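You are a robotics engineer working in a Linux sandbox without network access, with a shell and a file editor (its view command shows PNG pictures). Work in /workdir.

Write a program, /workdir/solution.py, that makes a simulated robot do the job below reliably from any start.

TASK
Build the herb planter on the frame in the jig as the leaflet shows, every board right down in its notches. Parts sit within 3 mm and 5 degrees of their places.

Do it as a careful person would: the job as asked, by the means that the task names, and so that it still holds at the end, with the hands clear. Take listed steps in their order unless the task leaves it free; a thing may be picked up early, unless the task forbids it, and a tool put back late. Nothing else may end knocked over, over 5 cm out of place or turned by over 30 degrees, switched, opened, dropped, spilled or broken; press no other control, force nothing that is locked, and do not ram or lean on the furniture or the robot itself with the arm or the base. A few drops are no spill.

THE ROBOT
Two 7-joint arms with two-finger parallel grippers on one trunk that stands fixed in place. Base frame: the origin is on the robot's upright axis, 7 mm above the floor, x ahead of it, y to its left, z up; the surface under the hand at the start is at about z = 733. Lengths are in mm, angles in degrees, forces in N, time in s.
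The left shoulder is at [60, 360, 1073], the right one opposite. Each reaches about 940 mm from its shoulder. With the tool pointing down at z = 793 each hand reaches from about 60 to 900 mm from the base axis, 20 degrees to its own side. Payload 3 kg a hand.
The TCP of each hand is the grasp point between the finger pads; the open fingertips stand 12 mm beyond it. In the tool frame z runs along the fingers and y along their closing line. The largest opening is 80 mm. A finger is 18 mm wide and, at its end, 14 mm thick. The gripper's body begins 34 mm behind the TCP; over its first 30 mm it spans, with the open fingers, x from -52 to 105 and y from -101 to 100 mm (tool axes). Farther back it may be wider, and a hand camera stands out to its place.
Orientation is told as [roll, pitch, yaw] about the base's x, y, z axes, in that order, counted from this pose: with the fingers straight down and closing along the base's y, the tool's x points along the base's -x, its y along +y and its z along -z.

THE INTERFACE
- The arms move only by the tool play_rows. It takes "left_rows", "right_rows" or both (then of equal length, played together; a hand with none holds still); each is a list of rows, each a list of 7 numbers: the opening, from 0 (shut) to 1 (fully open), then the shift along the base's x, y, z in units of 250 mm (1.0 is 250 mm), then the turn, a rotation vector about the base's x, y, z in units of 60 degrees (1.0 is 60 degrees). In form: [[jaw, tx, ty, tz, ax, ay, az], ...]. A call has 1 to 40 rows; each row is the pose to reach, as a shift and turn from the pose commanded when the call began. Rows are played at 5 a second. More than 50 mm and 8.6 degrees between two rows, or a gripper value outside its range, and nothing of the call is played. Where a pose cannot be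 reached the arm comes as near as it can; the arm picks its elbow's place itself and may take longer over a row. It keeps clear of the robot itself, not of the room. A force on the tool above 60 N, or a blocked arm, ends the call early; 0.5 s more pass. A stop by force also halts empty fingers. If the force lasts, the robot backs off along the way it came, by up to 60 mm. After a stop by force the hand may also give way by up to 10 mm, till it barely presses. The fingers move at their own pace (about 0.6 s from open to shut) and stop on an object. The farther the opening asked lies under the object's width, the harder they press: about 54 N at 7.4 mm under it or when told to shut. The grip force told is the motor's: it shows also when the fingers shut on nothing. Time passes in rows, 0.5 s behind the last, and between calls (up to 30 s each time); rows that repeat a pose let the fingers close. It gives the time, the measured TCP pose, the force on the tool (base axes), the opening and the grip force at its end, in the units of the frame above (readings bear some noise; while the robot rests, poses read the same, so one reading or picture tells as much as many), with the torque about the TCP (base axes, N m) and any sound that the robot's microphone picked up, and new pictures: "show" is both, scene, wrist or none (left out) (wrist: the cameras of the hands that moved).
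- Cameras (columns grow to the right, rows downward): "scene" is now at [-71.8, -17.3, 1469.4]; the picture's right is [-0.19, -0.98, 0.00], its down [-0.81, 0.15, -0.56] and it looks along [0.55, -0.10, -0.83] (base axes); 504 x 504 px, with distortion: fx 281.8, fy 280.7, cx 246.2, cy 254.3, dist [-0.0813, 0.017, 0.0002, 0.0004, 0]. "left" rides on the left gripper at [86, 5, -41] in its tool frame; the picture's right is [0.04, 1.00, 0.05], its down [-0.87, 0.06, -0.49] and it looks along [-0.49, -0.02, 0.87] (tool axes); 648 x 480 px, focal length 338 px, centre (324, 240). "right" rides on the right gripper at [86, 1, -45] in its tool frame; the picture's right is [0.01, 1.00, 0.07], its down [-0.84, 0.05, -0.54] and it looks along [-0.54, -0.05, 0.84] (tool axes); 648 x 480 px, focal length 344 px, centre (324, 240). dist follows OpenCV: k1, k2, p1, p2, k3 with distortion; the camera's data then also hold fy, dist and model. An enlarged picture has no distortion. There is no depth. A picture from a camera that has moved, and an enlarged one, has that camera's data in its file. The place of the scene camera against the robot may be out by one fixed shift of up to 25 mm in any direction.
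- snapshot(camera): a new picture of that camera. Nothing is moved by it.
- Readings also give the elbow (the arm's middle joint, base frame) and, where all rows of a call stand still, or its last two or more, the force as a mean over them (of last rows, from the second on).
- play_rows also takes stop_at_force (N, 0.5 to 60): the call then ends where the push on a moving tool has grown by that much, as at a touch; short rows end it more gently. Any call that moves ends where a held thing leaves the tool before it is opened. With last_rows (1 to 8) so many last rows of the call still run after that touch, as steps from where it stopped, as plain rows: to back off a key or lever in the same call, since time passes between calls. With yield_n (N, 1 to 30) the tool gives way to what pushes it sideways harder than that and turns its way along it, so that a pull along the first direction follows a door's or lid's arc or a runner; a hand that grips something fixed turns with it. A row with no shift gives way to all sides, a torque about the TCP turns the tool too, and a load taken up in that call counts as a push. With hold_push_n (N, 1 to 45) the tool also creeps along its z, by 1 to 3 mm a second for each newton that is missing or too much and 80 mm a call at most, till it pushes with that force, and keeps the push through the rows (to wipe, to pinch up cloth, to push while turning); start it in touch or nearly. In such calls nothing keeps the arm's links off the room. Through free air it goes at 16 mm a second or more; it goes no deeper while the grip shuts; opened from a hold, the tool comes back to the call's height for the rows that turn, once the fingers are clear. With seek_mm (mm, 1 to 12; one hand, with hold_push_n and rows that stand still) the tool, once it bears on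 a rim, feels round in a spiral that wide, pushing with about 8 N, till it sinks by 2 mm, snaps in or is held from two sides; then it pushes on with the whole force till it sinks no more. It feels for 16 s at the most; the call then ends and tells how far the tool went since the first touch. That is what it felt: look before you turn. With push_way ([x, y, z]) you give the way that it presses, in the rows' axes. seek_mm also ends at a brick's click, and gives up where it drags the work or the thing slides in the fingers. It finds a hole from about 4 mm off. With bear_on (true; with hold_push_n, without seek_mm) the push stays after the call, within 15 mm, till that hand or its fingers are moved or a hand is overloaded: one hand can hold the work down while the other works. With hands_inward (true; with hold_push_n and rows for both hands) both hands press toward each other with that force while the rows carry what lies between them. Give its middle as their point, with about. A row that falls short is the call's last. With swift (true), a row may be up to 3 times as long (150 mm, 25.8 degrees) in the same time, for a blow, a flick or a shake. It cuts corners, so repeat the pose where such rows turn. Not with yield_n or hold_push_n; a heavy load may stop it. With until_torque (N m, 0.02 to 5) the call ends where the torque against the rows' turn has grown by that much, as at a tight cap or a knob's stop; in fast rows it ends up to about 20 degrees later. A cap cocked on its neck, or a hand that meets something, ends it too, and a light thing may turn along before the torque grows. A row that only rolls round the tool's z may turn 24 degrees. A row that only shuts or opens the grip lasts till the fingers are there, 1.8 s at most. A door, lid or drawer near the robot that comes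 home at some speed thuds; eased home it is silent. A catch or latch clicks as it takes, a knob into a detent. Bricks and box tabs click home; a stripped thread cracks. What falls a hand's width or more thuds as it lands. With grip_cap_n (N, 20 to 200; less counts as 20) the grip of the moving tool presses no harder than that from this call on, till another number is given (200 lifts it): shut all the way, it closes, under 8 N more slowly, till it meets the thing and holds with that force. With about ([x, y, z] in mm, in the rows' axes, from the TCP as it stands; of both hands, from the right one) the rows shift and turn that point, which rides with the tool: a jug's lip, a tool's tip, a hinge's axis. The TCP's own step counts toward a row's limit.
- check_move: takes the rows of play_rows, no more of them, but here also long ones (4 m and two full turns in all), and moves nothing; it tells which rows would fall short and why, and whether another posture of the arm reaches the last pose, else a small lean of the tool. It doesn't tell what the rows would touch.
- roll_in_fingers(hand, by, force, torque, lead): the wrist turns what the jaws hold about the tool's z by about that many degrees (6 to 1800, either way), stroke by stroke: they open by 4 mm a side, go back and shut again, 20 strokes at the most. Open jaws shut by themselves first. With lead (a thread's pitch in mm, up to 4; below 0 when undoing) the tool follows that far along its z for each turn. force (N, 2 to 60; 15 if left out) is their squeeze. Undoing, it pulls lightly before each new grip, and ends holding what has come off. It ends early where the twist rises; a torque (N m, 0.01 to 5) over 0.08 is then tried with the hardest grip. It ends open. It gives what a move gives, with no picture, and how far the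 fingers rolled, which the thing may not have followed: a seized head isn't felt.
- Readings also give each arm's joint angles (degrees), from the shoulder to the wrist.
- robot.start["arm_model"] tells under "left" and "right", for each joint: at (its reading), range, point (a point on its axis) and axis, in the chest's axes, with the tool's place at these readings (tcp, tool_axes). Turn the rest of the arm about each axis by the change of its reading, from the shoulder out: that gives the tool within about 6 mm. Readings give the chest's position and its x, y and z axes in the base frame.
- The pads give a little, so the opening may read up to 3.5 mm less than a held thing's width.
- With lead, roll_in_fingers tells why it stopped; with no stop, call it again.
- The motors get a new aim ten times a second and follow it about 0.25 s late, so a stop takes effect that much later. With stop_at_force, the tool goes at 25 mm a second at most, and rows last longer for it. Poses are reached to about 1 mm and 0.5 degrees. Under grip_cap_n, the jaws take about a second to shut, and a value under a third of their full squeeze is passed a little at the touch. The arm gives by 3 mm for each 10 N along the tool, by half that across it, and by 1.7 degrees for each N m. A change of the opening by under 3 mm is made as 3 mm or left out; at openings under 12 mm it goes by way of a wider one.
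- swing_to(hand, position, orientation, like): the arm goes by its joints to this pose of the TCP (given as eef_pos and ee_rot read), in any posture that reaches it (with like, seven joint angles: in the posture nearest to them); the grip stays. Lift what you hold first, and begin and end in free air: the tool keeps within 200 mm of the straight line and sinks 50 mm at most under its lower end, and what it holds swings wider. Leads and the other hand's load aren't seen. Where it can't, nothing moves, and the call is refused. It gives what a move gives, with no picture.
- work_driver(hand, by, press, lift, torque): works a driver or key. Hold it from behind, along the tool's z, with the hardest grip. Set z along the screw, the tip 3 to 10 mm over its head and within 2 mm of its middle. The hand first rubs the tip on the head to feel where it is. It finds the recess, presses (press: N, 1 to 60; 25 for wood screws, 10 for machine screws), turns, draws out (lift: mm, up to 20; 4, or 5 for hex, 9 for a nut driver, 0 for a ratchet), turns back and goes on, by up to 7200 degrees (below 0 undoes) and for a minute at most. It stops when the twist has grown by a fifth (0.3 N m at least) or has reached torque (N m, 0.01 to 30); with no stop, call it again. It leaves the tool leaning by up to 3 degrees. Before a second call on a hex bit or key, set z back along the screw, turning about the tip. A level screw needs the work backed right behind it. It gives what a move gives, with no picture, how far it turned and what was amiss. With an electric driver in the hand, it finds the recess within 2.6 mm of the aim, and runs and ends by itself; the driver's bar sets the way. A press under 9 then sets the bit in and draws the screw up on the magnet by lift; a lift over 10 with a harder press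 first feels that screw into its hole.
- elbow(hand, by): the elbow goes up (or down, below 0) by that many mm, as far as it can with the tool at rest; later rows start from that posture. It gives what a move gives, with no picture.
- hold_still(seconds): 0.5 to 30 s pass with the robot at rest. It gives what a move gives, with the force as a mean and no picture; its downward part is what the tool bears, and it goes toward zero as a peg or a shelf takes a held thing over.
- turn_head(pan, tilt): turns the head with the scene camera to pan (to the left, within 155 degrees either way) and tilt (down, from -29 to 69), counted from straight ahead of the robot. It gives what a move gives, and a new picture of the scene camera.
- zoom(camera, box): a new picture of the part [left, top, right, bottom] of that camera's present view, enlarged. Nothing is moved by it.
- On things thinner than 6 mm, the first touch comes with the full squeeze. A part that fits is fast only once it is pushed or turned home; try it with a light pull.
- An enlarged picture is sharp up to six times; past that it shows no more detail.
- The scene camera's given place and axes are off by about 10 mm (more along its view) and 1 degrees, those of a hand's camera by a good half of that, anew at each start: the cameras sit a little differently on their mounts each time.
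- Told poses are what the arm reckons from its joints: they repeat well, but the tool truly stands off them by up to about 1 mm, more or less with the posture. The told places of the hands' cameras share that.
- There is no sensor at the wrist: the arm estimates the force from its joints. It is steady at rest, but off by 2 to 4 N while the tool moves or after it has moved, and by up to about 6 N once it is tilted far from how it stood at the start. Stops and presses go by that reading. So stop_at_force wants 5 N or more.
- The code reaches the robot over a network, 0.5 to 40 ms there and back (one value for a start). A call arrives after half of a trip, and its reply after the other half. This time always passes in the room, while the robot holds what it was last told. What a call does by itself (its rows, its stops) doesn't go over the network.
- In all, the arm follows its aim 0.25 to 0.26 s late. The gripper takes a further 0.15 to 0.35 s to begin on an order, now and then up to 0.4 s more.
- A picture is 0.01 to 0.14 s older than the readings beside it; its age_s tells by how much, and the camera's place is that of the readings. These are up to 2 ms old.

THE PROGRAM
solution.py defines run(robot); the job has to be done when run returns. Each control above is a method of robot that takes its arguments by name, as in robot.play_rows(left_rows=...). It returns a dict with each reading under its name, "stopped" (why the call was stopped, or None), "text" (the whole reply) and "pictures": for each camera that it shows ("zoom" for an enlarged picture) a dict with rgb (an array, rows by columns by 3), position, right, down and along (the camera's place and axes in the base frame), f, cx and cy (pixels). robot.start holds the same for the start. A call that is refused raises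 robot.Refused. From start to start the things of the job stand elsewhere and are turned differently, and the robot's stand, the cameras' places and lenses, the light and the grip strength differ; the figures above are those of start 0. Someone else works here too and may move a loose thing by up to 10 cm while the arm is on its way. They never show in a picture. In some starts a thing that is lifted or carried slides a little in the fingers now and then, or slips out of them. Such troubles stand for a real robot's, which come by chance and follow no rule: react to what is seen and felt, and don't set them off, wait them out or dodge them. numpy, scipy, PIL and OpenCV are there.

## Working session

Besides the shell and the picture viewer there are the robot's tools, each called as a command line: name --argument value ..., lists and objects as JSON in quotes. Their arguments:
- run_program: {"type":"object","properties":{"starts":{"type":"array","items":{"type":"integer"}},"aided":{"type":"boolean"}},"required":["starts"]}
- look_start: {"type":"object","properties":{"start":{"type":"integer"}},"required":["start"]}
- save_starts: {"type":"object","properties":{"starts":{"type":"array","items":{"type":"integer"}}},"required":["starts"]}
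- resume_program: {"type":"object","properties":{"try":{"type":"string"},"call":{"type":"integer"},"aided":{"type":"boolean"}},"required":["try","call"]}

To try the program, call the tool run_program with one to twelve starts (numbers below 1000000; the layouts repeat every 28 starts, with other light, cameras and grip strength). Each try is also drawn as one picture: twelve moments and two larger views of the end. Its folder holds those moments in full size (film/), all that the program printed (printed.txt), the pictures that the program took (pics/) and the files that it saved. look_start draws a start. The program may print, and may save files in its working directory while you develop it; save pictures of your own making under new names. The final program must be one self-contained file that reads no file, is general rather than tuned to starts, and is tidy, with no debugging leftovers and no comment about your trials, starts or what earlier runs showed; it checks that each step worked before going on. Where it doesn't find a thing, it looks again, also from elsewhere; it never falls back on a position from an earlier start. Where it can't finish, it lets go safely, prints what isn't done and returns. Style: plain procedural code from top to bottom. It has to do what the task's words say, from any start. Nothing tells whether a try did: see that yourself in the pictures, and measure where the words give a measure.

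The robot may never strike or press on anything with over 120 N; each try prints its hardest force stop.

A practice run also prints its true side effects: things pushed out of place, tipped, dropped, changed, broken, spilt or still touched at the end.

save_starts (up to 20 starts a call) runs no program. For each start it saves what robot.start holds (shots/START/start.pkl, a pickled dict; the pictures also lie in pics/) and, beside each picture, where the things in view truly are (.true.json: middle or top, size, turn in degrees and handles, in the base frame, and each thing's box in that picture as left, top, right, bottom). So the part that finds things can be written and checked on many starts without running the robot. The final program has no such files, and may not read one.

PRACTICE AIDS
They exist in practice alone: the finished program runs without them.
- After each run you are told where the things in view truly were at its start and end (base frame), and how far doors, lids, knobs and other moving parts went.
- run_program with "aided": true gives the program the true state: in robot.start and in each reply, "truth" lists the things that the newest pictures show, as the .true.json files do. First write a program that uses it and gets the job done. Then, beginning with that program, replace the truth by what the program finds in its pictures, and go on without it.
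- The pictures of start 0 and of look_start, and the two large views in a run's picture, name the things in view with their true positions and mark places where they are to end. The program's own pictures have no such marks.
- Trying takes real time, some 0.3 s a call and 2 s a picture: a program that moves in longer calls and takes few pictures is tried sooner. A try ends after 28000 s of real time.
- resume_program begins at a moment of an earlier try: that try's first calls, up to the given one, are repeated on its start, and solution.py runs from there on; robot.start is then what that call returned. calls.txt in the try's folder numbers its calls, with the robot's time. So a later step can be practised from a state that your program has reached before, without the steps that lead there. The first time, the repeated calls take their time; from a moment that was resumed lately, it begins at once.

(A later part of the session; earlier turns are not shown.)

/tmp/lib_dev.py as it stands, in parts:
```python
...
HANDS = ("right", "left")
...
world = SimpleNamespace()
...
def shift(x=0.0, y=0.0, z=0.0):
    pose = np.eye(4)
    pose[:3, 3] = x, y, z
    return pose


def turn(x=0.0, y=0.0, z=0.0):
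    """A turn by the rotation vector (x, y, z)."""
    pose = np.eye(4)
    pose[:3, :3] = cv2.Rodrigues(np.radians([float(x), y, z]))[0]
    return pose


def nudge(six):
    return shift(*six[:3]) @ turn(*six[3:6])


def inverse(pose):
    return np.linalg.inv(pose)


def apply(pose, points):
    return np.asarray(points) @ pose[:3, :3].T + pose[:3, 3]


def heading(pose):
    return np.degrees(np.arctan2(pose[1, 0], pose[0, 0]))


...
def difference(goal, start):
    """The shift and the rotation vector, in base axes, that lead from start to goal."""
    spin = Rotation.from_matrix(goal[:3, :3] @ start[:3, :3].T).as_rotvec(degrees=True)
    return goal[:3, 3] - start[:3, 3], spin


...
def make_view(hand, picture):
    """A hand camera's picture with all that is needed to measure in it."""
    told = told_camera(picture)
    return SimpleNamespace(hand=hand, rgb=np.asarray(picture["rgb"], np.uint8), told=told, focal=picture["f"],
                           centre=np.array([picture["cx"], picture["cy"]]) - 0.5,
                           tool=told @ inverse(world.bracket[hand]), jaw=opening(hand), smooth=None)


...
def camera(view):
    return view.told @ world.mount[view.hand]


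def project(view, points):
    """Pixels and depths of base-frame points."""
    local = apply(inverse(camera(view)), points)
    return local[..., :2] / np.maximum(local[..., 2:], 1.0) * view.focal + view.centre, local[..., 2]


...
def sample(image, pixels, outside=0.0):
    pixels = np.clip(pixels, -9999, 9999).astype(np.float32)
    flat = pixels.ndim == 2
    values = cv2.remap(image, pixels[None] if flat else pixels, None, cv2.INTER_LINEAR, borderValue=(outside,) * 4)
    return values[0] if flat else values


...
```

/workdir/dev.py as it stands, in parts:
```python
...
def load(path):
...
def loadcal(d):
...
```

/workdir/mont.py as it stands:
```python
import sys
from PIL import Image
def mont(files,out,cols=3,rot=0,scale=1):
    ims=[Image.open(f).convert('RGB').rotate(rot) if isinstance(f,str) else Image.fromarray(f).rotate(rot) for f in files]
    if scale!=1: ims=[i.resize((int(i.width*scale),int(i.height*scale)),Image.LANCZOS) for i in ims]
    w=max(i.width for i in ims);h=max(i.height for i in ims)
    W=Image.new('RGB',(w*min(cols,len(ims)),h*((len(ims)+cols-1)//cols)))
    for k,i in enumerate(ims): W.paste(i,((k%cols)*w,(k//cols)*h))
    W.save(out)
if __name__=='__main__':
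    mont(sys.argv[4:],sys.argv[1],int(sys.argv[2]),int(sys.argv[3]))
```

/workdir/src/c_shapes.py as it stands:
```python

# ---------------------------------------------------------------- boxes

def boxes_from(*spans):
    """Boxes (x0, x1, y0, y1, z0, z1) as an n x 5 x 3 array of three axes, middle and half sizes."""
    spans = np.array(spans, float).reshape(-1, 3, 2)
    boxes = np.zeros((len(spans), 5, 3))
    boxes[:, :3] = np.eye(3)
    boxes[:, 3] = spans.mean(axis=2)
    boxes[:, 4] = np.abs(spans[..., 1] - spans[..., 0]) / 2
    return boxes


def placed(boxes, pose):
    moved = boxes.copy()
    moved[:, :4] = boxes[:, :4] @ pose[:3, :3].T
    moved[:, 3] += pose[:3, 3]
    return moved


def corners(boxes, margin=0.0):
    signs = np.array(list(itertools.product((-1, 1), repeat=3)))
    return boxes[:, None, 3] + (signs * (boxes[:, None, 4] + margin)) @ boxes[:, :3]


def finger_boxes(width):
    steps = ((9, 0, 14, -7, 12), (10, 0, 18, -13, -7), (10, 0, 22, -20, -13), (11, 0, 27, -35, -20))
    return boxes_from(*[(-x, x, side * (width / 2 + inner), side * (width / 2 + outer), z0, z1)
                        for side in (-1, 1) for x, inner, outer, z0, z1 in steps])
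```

View /workdir/pics/a.png

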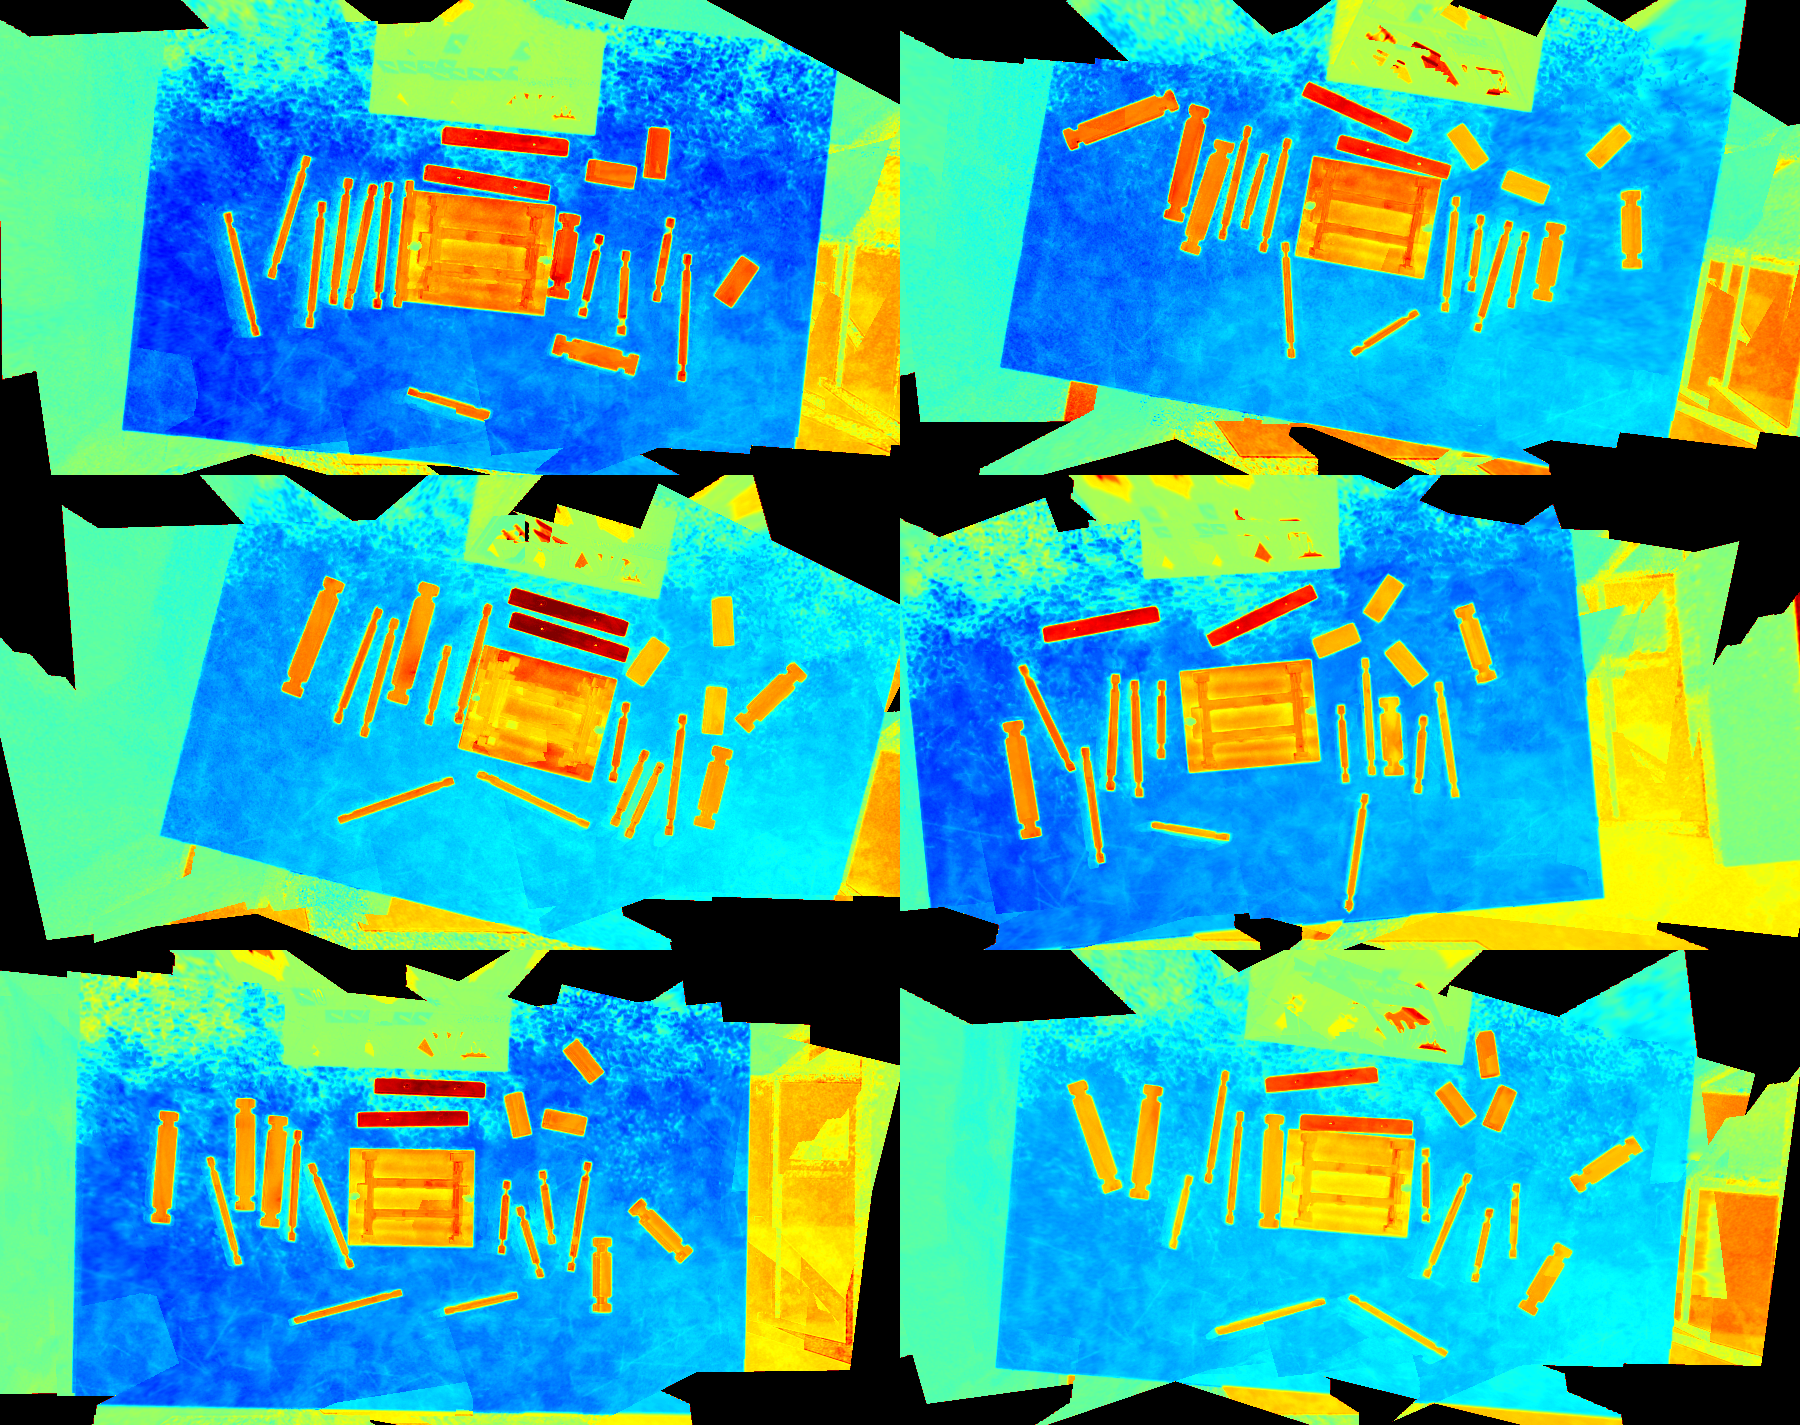

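```bash
cd /workdir; cat > t3.py <<'EOF'
from dev import *
views,truth,P=loadcal('runs/007_start0')
d=pickle.load(open('runs/003_start0/pics.pkl','rb'))
V={k:make_view('right',p) for k,p in d.items()}
s=253/240
def ortho(v,T,xr,yr,k=5):
    X,Y=np.meshgrid(np.arange(*xr,1/k),np.arange(yr[1],yr[0],-1/k))
    G=apply(T,np.stack([X,Y,0*X],-1)*s)
    im=sample(v.rgb,project(v,G)[0]); im=np.clip(im*1.4,0,255).astype(np.uint8)
    for x in range(xr[0],xr[1],10):
        for y in range(yr[0],yr[1],10):
            cv2.circle(im,(int((x-xr[0])*k),int((yr[1]-y)*k)),2 if x%50==0 and y%50==0 else 1,(0,255,255) if x and y else (255,255,0),-1)
    return im
J=shift(644,-208,732)@turn(z=-96)
a=ortho(V['v5'],J@shift(z=29),(-150,150),(-100,150))
b=ortho(V['v7'],shift(346,-146,732)@turn(z=74-180)@shift(y=-7.4)@turn(x=90),(-100,100),(-10,50),7.5)
c=ortho(V['v4'],J@shift(x=-88*s)@turn(z=90)@turn(x=90),(-100,100),(-10,40),7.5)
Image.fromarray(np.vstack([a,b[:,:1500],c[:,:1500]])).resize((1200,1660),Image.LANCZOS).save('pics/a.png')
EOF
python3 t3.py
```

```text
(no output)
```

View /workdir/pics/a.png

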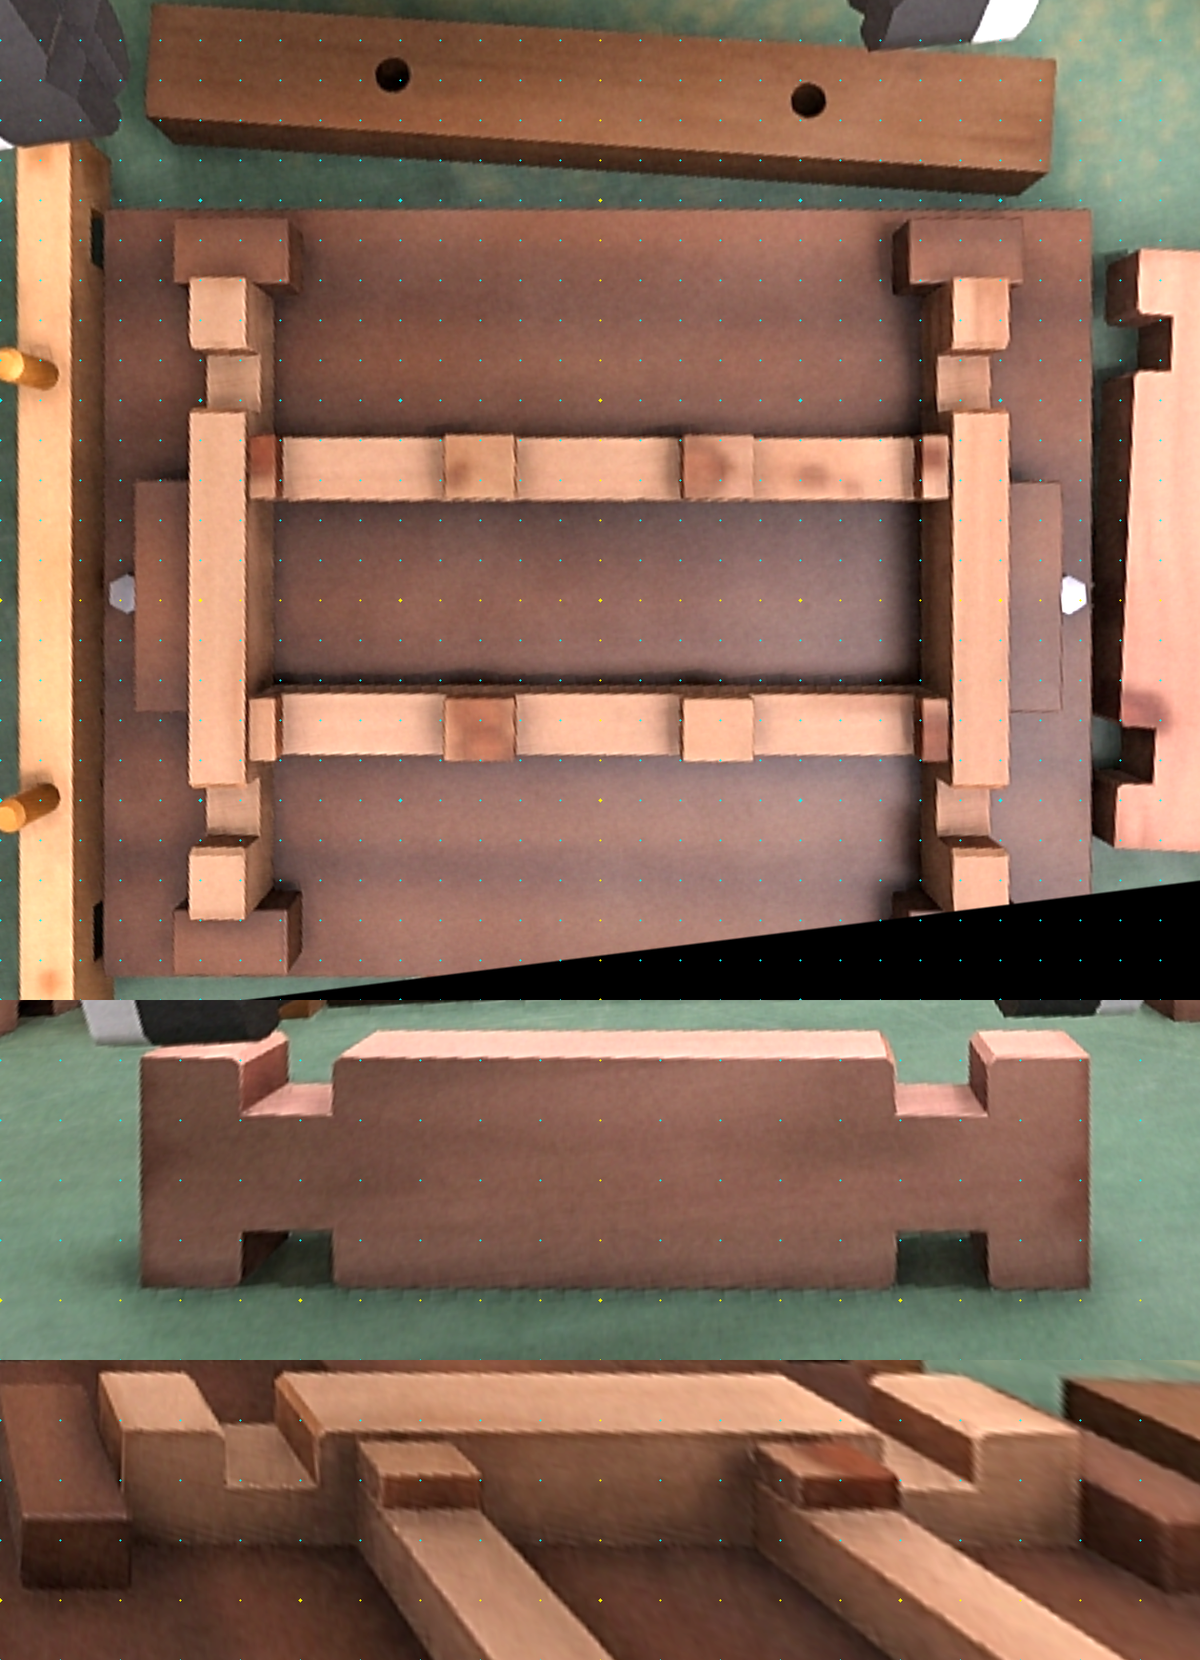

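```bash
cd /workdir; cat >> src/c_shapes.py <<'EOF'

def hand_boxes(width):
    """Fingers, body, plug box, camera and wrist, in the tool frame."""
    body = boxes_from((-20, 20, -101, 101, -60, -35), (-32, 32, -103, 103, -105, -60), (-53, -30, -20, 20, -97, -48),
                      (72, 107, -20, 20, -68, -31), (30, 75, -8, 8, -95, -55), (-50, 50, -88, 88, -150, -105),
                      (-60, 60, -60, 60, -290, -150))
    return np.concatenate([finger_boxes(width), body])


def gaps(boxes, others, limit=30.0):
    """For each box its distance to the nearest of the others, up to limit; below zero where they overlap."""
    result = np.full(len(boxes), float(limit))
    spans = [np.einsum("nk,nkj->nj", b[:, 4], np.abs(b[:, :3])) for b in (boxes, others)]
    offsets = np.abs(boxes[:, None, 3] - others[None, :, 3])
    mine, theirs = np.nonzero(np.all(offsets < spans[0][:, None] + spans[1][None] + limit, axis=2))
    if len(mine):
        a, b = boxes[mine], others[theirs]
        axes = np.concatenate([a[:, :3], b[:, :3], np.cross(a[:, :3, None], b[:, None, :3]).reshape(-1, 9, 3)], axis=1)
        length = np.linalg.norm(axes, axis=2)
        room = np.abs(axes @ (a[:, 3] - b[:, 3])[..., None])
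        for box in (a, b):
            room -= np.abs(axes @ box[:, :3].transpose(0, 2, 1)) @ box[:, 4, :, None]
        room = np.where(length > 0.05, room[..., 0] / np.maximum(length, 0.05), -np.inf)
        np.minimum.at(result, mine, room.max(axis=1))
    return result


def hidden(eye, points, boxes):
    """Which of the points the boxes hide from the eye."""
    middle = points.mean(axis=0)
    way = (middle - eye) / np.linalg.norm(middle - eye)
    aside = np.linalg.norm(np.cross(boxes[:, 3] - eye, way), axis=1) - np.linalg.norm(boxes[:, 4], axis=1)
    boxes = boxes[aside < np.linalg.norm(points - middle, axis=1).max()].astype(np.float32)
    origin = boxes[:, :3] @ (np.float32(eye) - boxes[:, 3])[..., None]
    rate = 1 / (boxes[:, :3] @ np.float32(points - eye).T + np.float32(1e-9))
    centre, half = -origin * rate, (boxes[:, 4, :, None] - np.float32(0.1)) * np.abs(rate)
    enter, leave = (centre - half).max(axis=1), (centre + half).min(axis=1)
    return np.any((enter < leave) & (enter < 1) & (leave > 0), axis=0)


# ---------------------------------------------------------------- shapes of the kit

DIM = dict(thick=14, high=39.4, long=240, short=160, notch=15.3, floor=10, chamfer=1.2, lx=95, sx=55,
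           slat_l=92, slat_w=40, slat_h=16, cap_l=240, cap_w=28, cap_h=16, hole=4.6, hole_x=55, dowel=4, dowel_x=55,
           strip_h=20, dowel_h=14, plate_x=134, plate_y=104, plate_z=10, rail_z=29.7, rail_floor=20, fx=95, fy=55, fl=80,
           b0=25, b1=41, bz=20, sp0=21, sp1=39.5, sp2=81, spz=25.5, st_w=15, st0=80.5, st1=96, stz=22, sb1=118, sby=30)


def prism_edges(profile, y0, y1):
    near, far = (np.array([(x, y, z) for x, z in profile], float) for y in (y0, y1))
    return [*zip(near, np.roll(near, 1, axis=0)), *zip(far, np.roll(far, 1, axis=0)), *zip(near, far)]


def block(x0, x1, y0, y1, z0, z1):
    return [(x0, x1, y0, y1, z0, z1)], prism_edges([(x0, z0), (x1, z0), (x1, z1), (x0, z1)], y0, y1)


def ring(x, z, radius):
    angles = np.radians(np.arange(0, 361, 30))
    points = np.column_stack([x + radius * 1.035 * np.cos(angles), radius * 1.035 * np.sin(angles), z + 0 * angles])
    return [], list(zip(points, points[1:]))


def notched(length, notch_at, levels):
    """A board along x; levels are its underside, the floors of the lower and upper notches, and its top."""
    D = SimpleNamespace(**DIM)
    def rim(edge, floor):
        cut = np.sign(floor - edge) * D.chamfer
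        notch = [(-D.notch / 2 - D.chamfer, edge), (-D.notch / 2, edge + cut), (-D.notch / 2, floor)] if cut else []
        notch += [(-x, z) for x, z in notch[::-1]]
        return [(-length / 2, edge), *((at + x, z) for at in (-notch_at, notch_at) for x, z in notch), (length / 2, edge)]

    low, low_floor, top_floor, top = levels
    inner, outer, faces = notch_at - D.notch / 2, notch_at + D.notch / 2, (-D.thick / 2, D.thick / 2)
    spans = [(-length / 2, length / 2, *faces, low_floor, top_floor), (-inner, inner, *faces, low, top),
             (outer, length / 2, *faces, low, top), (-length / 2, -outer, *faces, low, top)]
    return spans, prism_edges(rim(top, top_floor) + rim(low, low_floor)[::-1], *faces)


def make_shape(pieces, size, scale):
    """Boxes, edges and measuring points along the edges, from pieces given as (spans, edges)."""
    edges = np.array([edge for _, lines in pieces for edge in lines]) * scale
    lengths = np.linalg.norm(edges[:, 1] - edges[:, 0], axis=1)
    counts = np.where(lengths < 2, 0, np.ceil(lengths / (3.5 + lengths / 40))).astype(int)
    owner = np.repeat(np.arange(len(edges)), counts)
    along = np.concatenate([(np.arange(count) + 1) / (count + 1) for count in counts])[:, None]
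    return SimpleNamespace(boxes=boxes_from(*[np.multiply(span, scale) for spans, _ in pieces for span in spans]),
                           edges=edges, owner=owner, points=edges[owner, 0] * (1 - along) + edges[owner, 1] * along,
                           half=np.array(size) * scale / 2)


def kit_shapes(scale):
    """The parts have their origin in their middle and x along them; the jig has it on the bench."""
    D = SimpleNamespace(**DIM)
    levels = (-D.high / 2, -D.floor, D.floor, D.high / 2)
    strip = [notched(D.long, D.lx, (-D.strip_h / 2, -D.strip_h / 2 + D.high / 2 - D.floor, D.strip_h / 2, D.strip_h / 2))]
    cap = [block(-D.cap_l / 2, D.cap_l / 2, -D.cap_w / 2, D.cap_w / 2, -D.cap_h / 2, D.cap_h / 2)]
    jig = [block(-D.plate_x, D.plate_x, -D.plate_y, D.plate_y, 0, D.plate_z)]
    spans, edges = notched(2 * D.fl, D.fy, (D.plate_z, D.plate_z, D.rail_floor, D.rail_z))
    for a in (-1, 1):
        x = a * D.dowel_x
        strip += [([(x - 4, x + 4, -4, 4, D.strip_h / 2, D.strip_h / 2 + D.dowel_h)], []), ring(x, D.strip_h / 2 + D.dowel_h, D.dowel)]
        cap += [ring(a * D.hole_x, z, D.hole) for z in (-D.cap_h / 2, D.cap_h / 2)]
        jig += [([(y0 + a * D.fx, y1 + a * D.fx, x0, x1, z0, z1) for x0, x1, y0, y1, z0, z1 in spans],
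                 np.array(edges)[..., [1, 0, 2]] + [a * D.fx, 0, 0]),
                block(-88, 88, a * D.b0, a * D.b1, D.plate_z, D.bz), block(a * 102.4, a * D.sb1, -D.sby, D.sby, D.plate_z, D.stz)]
        for b in (-1, 1):
            jig += [block(a * D.sp0, a * D.sp1, b * D.b0, b * D.b1, D.bz, D.spz), block(a * D.sp2, a * 88, b * D.b0, b * D.b1, D.bz, D.spz),
                    block(a * (D.fx - D.st_w), a * (D.fx + D.st_w), b * D.st0, b * D.st1, D.plate_z, D.stz)]
    kinds = {"slat": ([block(-D.slat_l / 2, D.slat_l / 2, -D.slat_w / 2, D.slat_w / 2, -D.slat_h / 2, D.slat_h / 2)], (D.slat_l, D.slat_w, D.slat_h)),
             "long": ([notched(D.long, D.lx, levels)], (D.long, D.thick, D.high)),
             "short": ([notched(D.short, D.sx, levels)], (D.short, D.thick, D.high)),
             "strip": (strip, (D.long, D.thick, D.strip_h)), "cap": (cap, (D.cap_l, D.cap_w, D.cap_h)),
             "jig": (jig, (2 * D.plate_x, 2 * D.plate_y, 0))}
    return {kind: make_shape(pieces, size, scale) for kind, (pieces, size) in kinds.items()}


def thing(kind, pose):
    return SimpleNamespace(kind=kind, pose=pose, score=0.0)


def half(item):
    return world.shapes[item.kind].half


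def solid(*items):
    return np.concatenate([np.zeros((0, 5, 3)), *(placed(world.shapes[i.kind].boxes, i.pose) for i in items)])


def up_axis(item):
    return int(np.argmax(np.abs(item.pose[2, :3])))


def on_bench(kind, x, y, yaw, roll=0.0):
    item = thing(kind, shift(x, y) @ turn(z=yaw) @ turn(x=roll))
    item.pose[2, 3] = world.bench + half(item)[up_axis(item)]
    return item

EOF
cat > src/e_fit.py <<'EOF'

# ---------------------------------------------------------------- fitting shapes to edges in the pictures

def visible_edges(view, item, blockers):
    """The item's measuring points that show clearly in the view: places, pixels and edge normals."""
    shape = world.shapes[item.kind]
    points = apply(item.pose, shape.points)
    pixels, depth = project(view, points)
    use = np.flatnonzero((depth > 15) & np.all((pixels > 6) & (pixels < np.array(view.rgb.shape[1::-1]) - 7), axis=1))
    if len(use):
        fingers = placed(finger_boxes(view.jaw), view.tool)[:0 if item.kind == "fingers" else None]
        fingers[:, 4] += 1.5
        use = use[~hidden(camera(view)[:3, 3], points[use], np.concatenate([solid(item), blockers, fingers]))]
    points, pixels, owner = points[use], pixels[use], shape.owner[use]
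    ways = (shape.edges[owner, 1] - shape.edges[owner, 0]) @ item.pose[:3, :3].T
    ways = project(view, points + ways / np.linalg.norm(ways, axis=1, keepdims=True))[0] - pixels
    sizes = np.linalg.norm(ways, axis=1, keepdims=True) + 1e-9
    normals = ways[:, ::-1] * [1, -1] / sizes

    # Edges that run close beside each other blur into one.
    shown = np.unique(owner)
    ends = project(view, apply(item.pose, shape.edges[shown]))[0]
    lines, offsets = ends[:, 1] - ends[:, 0], pixels[:, None] - ends[None, :, 0]
    along = np.clip(np.sum(offsets * lines, axis=2) / (np.sum(lines ** 2, axis=1) + 1e-9), 0, 1)
    near = np.linalg.norm(offsets - along[..., None] * lines, axis=2) < 3.0
    parallel = np.abs(normals @ lines.T) < 0.35 * np.linalg.norm(lines, axis=1)
    clear = ~np.any(near & parallel & (owner[:, None] != shown), axis=1) & (sizes[:, 0] * depth[use] > 0.25 * view.focal)
    return points[clear], pixels[clear], normals[clear]


def find_edges(view, pixels, normals, reach):
    """How many pixels along each normal the picture has an edge, and how sure (0 to 1) that edge is."""
    steps = np.arange(-reach - 1, reach + 1.01, 0.5)
    grid = pixels[:, None] + steps[:, None] * normals[:, None]
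    beside = normals[:, None, ::-1] * [1, -1]
    image = cv2.GaussianBlur(view.rgb.astype(np.float32), (0, 0), 0.8) if view.smooth is None else view.smooth
    view.smooth = image
    profile = sum(cv2.remap(image, np.float32(grid + side * beside), None, cv2.INTER_LINEAR,
                            borderMode=cv2.BORDER_REPLICATE) for side in (-1.5, 0, 1.5)) / 3
    slope = np.linalg.norm(profile[:, 2:] - profile[:, :-2], axis=2)
    before, peak, after = slope[:, :-2], slope[:, 1:-1], slope[:, 2:]
    strength = peak / (2.0 + 0.03 * profile[:, 2:-2].mean(axis=2)) * ((peak >= before) & (peak > after))
    best = np.arange(len(pixels)), np.argmax(np.tanh(strength / 3) * np.exp(-(steps[2:-2] / reach) ** 2), axis=1)
    fine = 0.25 * (before[best] - after[best]) / np.minimum(before[best] + after[best] - 2 * peak[best], -1e-6)
    return steps[2:-2][best[1]] + np.clip(fine, -0.25, 0.25), np.clip(strength[best] - 0.5, 0, 1)


def edge_terms(view, item, blockers, reach):
    """Points, their pixel motion per mm, their distances to the picture's edges, and weights; or None."""
    points, pixels, normals = visible_edges(view, item, blockers)
    if len(points) < 4:
        return None
    misses, sure = find_edges(view, pixels, normals, reach)
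    depth = project(view, points)[1][:, None]
    pull = np.column_stack([normals * view.focal, -np.sum(normals * (pixels - view.centre), axis=1)]) / depth
    return points, pull @ camera(view)[:3, :3].T, misses, sure / (1 + (misses / (0.3 * reach)) ** 2)


def pose_rates(pose, points, pull):
    """Pixel motion per mm and per degree of a nudge in the pose's own axes."""
    return np.hstack([pull @ pose[:3, :3], np.radians(np.cross(points - pose[:3, 3], pull)) @ pose[:3, :3]])


def fit(item, views, blockers, doubt, reaches=(7, 5, 3, 3)):
    """Moves the item onto its edges in the views; doubt is how far its pose may be off, in its own axes."""
    prior = item.pose
    stiffness = np.diag(1 / np.square(doubt))
    for reach in reaches:
        normal, drive = stiffness.copy(), stiffness @ np.concatenate(difference(inverse(item.pose) @ prior, np.eye(4)))
        matched, total = 0.0, 10.0
        for terms in filter(None, (edge_terms(view, item, blockers, reach) for view in views)):
            points, pull, misses, weights = terms
            rates = pose_rates(item.pose, points, pull)
            normal += (rates.T * weights) @ rates
            drive += (rates.T * weights) @ misses
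            matched, total = matched + weights.sum(), total + len(weights)
        item.pose = item.pose @ nudge(np.linalg.solve(normal, drive))
        item.score = matched / total
    return item

EOF
cat >> dev.py <<'EOF'
def draw(v,items,k=2,extra=None):
    im=cv2.resize(v.rgb,None,fx=k,fy=k,interpolation=cv2.INTER_CUBIC)
    for it in items:
        P,px,n=visible_edges(v,it,solid(*[o for o in items if o is not it]))
        for p in px: cv2.circle(im,tuple((((p+.5)*k-.5)*8).round().astype(int)),8,(0,255,255),-1,cv2.LINE_AA,3)
    return im[::-1,::-1].copy()
NAME={'floor slat':'slat','long notched board':'long','short notched board':'short','dowelled strip':'strip','dark cap rail':'cap'}
EOF
cat > t4.py <<'EOF'
from dev import *
views,truth,P=loadcal('runs/007_start0')
d=pickle.load(open('runs/003_start0/pics.pkl','rb'))
V=[make_view('right',p) for k,p in d.items() if k[0]=='v']
import json
for n in ('003_right','004_zoom'):
    p=json.load(open(f'runs/002_start0/pics/{n}.json')); p['rgb']=np.array(Image.open(f'runs/002_start0/pics/{n}.png').convert('RGB')); V.append(make_view('right',p))
s=253.2/240
world.shapes=kit_shapes(s)
items=[on_bench(NAME[t['name']],*t['centre'][:2],t['yaw'],t['tilt']) for t in truth]+[on_bench('strip',663,-56,174),on_bench('cap',786,-223,-100),on_bench('jig',644,-208,-96)]
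t=time.time()
for it in items:
    fit(it,views+V,solid(*[o for o in items if o is not it]),[5,5,5,2,2,2])
    print(it.kind,it.pose[:3,3],round(heading(it.pose),1),it.pose[2,:3]*57,round(it.score,2))
print(time.time()-t)
pickle.dump((items,V),open('/tmp/items0.pkl','wb'))
mont([draw(V[i],items) for i in (3,4)],'pics/a.png',1)
EOF
python3 t4.py
```

```text
slat [ 842.99 -562.62  739.61] -6.1 [ 0.05  0.56 57.  ] 0.8
slat [ 802.38 -471.43  739.93] -99.6 [ 0.04  0.28 57.  ] 0.82
slat [ 587.85 -722.15  739.64] -34.8 [ 0.04  0.2  57.  ] 0.83
long [ 515.59 -618.53  752.18] 177.3 [ 0.07  0.03 57.  ] 0.84
long [657.51  29.72 752.13] -11.9 [-0.04  0.09 57.  ] 0.81
short [ 638.67 -376.98  739.22] -8.5 [-0.16 57.    0.15] 0.81
short [ 598.97 -431.54  752.89] -12.7 [-0.07 -0.13 57.  ] 0.8
long [668.25  69.18 752.22] -7.2 [ 0.02  0.15 57.  ] 0.82
long [621.69 118.94 752.28] -6.2 [ 0.04  0.1  57.  ] 0.83
short [ 441.61 -439.87  739.13] 75.2 [ 0.36 57.    0.3 ] 0.82
short [ 564.54 -496.42  752.23] -3.2 [-0.08 -0.19 57.  ] 0.82
long [660.34 -14.94 752.08] -5.5 [-0.02  0.23 57.  ] 0.8
long [602.63 267.39 752.56] -166.6 [-0.01 -0.29 57.  ] 0.81
short [ 631.71 -576.43  752.05] -10.3 [-0.02  0.09 57.  ] 0.84
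short [ 345.51 -146.7   753.61] 73.8 [-0.38  0.34 57.  ] 0.75
strip [716.27 172.77 741.83] 163.4 [ 0.12 -0.99 56.99] 0.77
strip [663.24 -56.35 741.22] 174.2 [ 0.08 -0.54 57.  ] 0.73
cap [ 785.19 -222.89  739.85] -99.7 [ 0.06  2.35 56.95] 0.73
jig [ 644.64 -207.41  731.16] -96.1 [ 0.12  0.01 57.  ] 0.61
2.1023502349853516
```

View /workdir/pics/a.png

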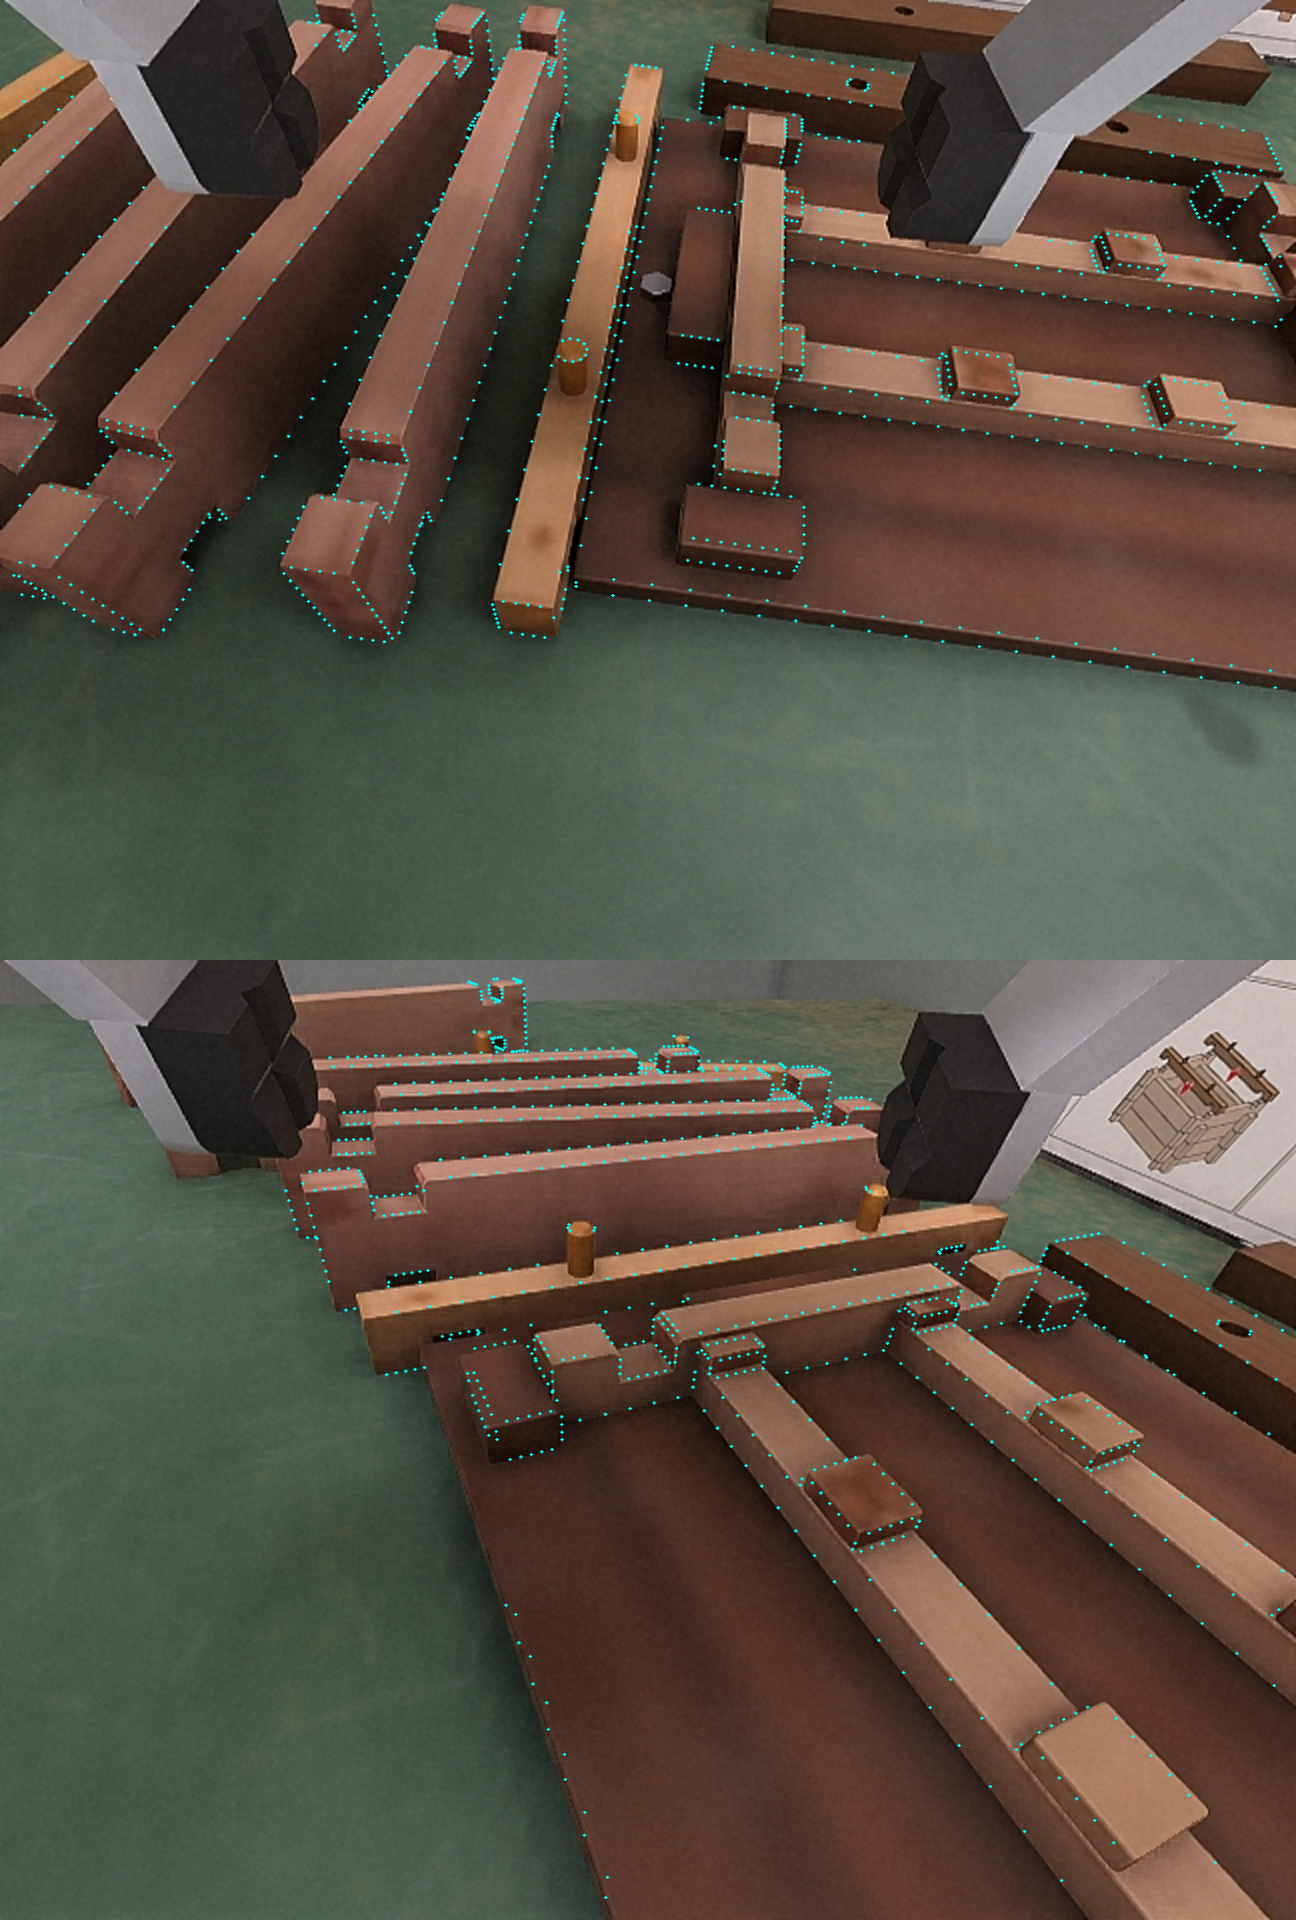

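```bash
cd /workdir; cat > t5.py <<'EOF'
from dev import *
from scipy.spatial import cKDTree
def fitdims(views,items,s,its=(5,4,3,3,2,2,2),fixed=('long',)):
    keys=[k for k in DIM if k not in fixed]; K=len(keys)
    N=K+6*len(items)+6*len(views)+12
    told0=[v.told.copy() for v in views]; acc=np.zeros(N)
    for reach in its:
        world.shapes=base=kit_shapes(s); dE=[]
        for k in keys:
            DIM[k]+=.01; sh=kit_shapes(s); DIM[k]-=.01
            dE.append({n:(sh[n].edges-base[n].edges)/.01 for n in sh})
        H=np.zeros((N,N));g=np.zeros(N);rr=[]
        for i,it in enumerate(items):
            bl=solid(*[o for o in items if o is not it]); S=base[it.kind]; tree=cKDTree(apply(it.pose,S.points))
            for j,v in enumerate(views):
                t=edge_terms(v,it,bl,reach)
                if not t: continue
                P,pull,m,w=t; idx=tree.query(P)[1]; ow=S.owner[idx]
                a=(np.linalg.norm(S.points[idx]-S.edges[ow,0],axis=1)/np.linalg.norm(S.edges[ow,1]-S.edges[ow,0],axis=1))[:,None]
                pl=pull@it.pose[:3,:3]
                Jd=np.stack([np.sum(pl*(d[it.kind][ow,0]*(1-a)+d[it.kind][ow,1]*a),1) for d in dE],1)
                Jc=-pose_rates(camera(v),P,pull)
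                J=np.hstack([Jd,pose_rates(it.pose,P,pull),Jc,Jc])
                c=np.r_[0:K,K+6*i:K+6*i+6,K+6*len(items)+6*j:K+6*len(items)+6*j+6,N-12+6*HANDS.index(v.hand):N-6+6*HANDS.index(v.hand)]
                H[np.ix_(c,c)]+=(J.T*w)@J; g[c]+=(J.T*w)@m; rr+=list(m[w>.2])
        pr=np.r_[[.01]*K,[.01]*6*len(items),([10]*3+[400]*3)*len(views),[.01]*12]
        d=np.linalg.solve(H+np.diag(pr),g-pr*acc); acc+=d
        for k,x in zip(keys,d): DIM[k]+=x
        for i,it in enumerate(items): it.pose=it.pose@nudge(d[K+6*i:])
        for j,v in enumerate(views): v.told=v.told@nudge(d[K+6*len(items)+6*j:])
        for j,h in enumerate(HANDS): world.mount[h]=world.mount[h]@nudge(d[N-12+6*j:])
    sd=np.sqrt(np.diag(np.linalg.inv(H+np.diag(pr))))
    print('rms',np.std(rr),np.median(np.abs(rr)),'mount',acc[-12:]); print(' '.join(f'{k}={DIM[k]:.2f}({e:.2f})' for k,e in zip(keys,sd)))
    print('view sd',acc[K+6*len(items):-12].reshape(-1,6).std(0))
if __name__=='__main__':
    views,truth,P=loadcal('runs/007_start0')
    items,V=pickle.load(open('/tmp/items0.pkl','rb'))
    DIM.update(dowel=3,plate_x=135,plate_y=105,sp0=20.6,sp1=40.4,sp2=81.6,cap_h=18)
    fitdims(views+V,items,253.2/240)
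    for it in items[-5:]: print(it.kind,it.pose[2,3]-half(it)[2])
    mont([draw(V[4],items,3)[200:1100,500:1700],draw(V[-1],items,2)[:700,96:]],'pics/a.png',1)
EOF
python3 t5.py
```

```text
rms 0.28688187941960425 0.1298409402370453 mount [-0.05  0.1  -0.56  0.01  0.01  0.01 -0.14  0.78 -0.53  0.12  0.    0.04]
thick=13.92(0.02) high=39.00(0.03) short=159.78(0.07) notch=15.38(0.04) floor=9.81(0.03) chamfer=0.93(0.04) lx=95.12(0.03) sx=55.02(0.03) slat_l=91.75(0.11) slat_w=39.66(0.08) slat_h=15.27(0.13) cap_l=239.94(0.14) cap_w=29.89(0.11) cap_h=15.72(0.13) hole=4.27(0.06) hole_x=55.05(0.09) dowel=3.00(10.00) dowel_x=55.00(10.00) strip_h=18.69(0.09) dowel_h=14.00(10.00) plate_x=134.54(0.05) plate_y=104.91(0.05) plate_z=8.80(0.12) rail_z=28.05(0.12) rail_floor=18.53(0.13) fx=95.14(0.03) fy=54.94(0.05) fl=79.96(0.06) b0=25.20(0.03) b1=40.86(0.03) bz=20.41(0.12) sp0=21.30(0.05) sp1=38.73(0.05) sp2=81.39(0.05) spz=26.25(0.12) st_w=14.67(0.03) st0=81.09(0.06) st1=97.85(0.05) stz=20.04(0.12) sb1=119.87(0.06) sby=29.75(0.05)
view sd [0.25 0.22 0.17 0.03 0.04 0.03]
short 732.7528454084646
strip 732.6769016609908
strip 732.6242358300956
cap 732.1479741845889
jig 732.585961277887
```

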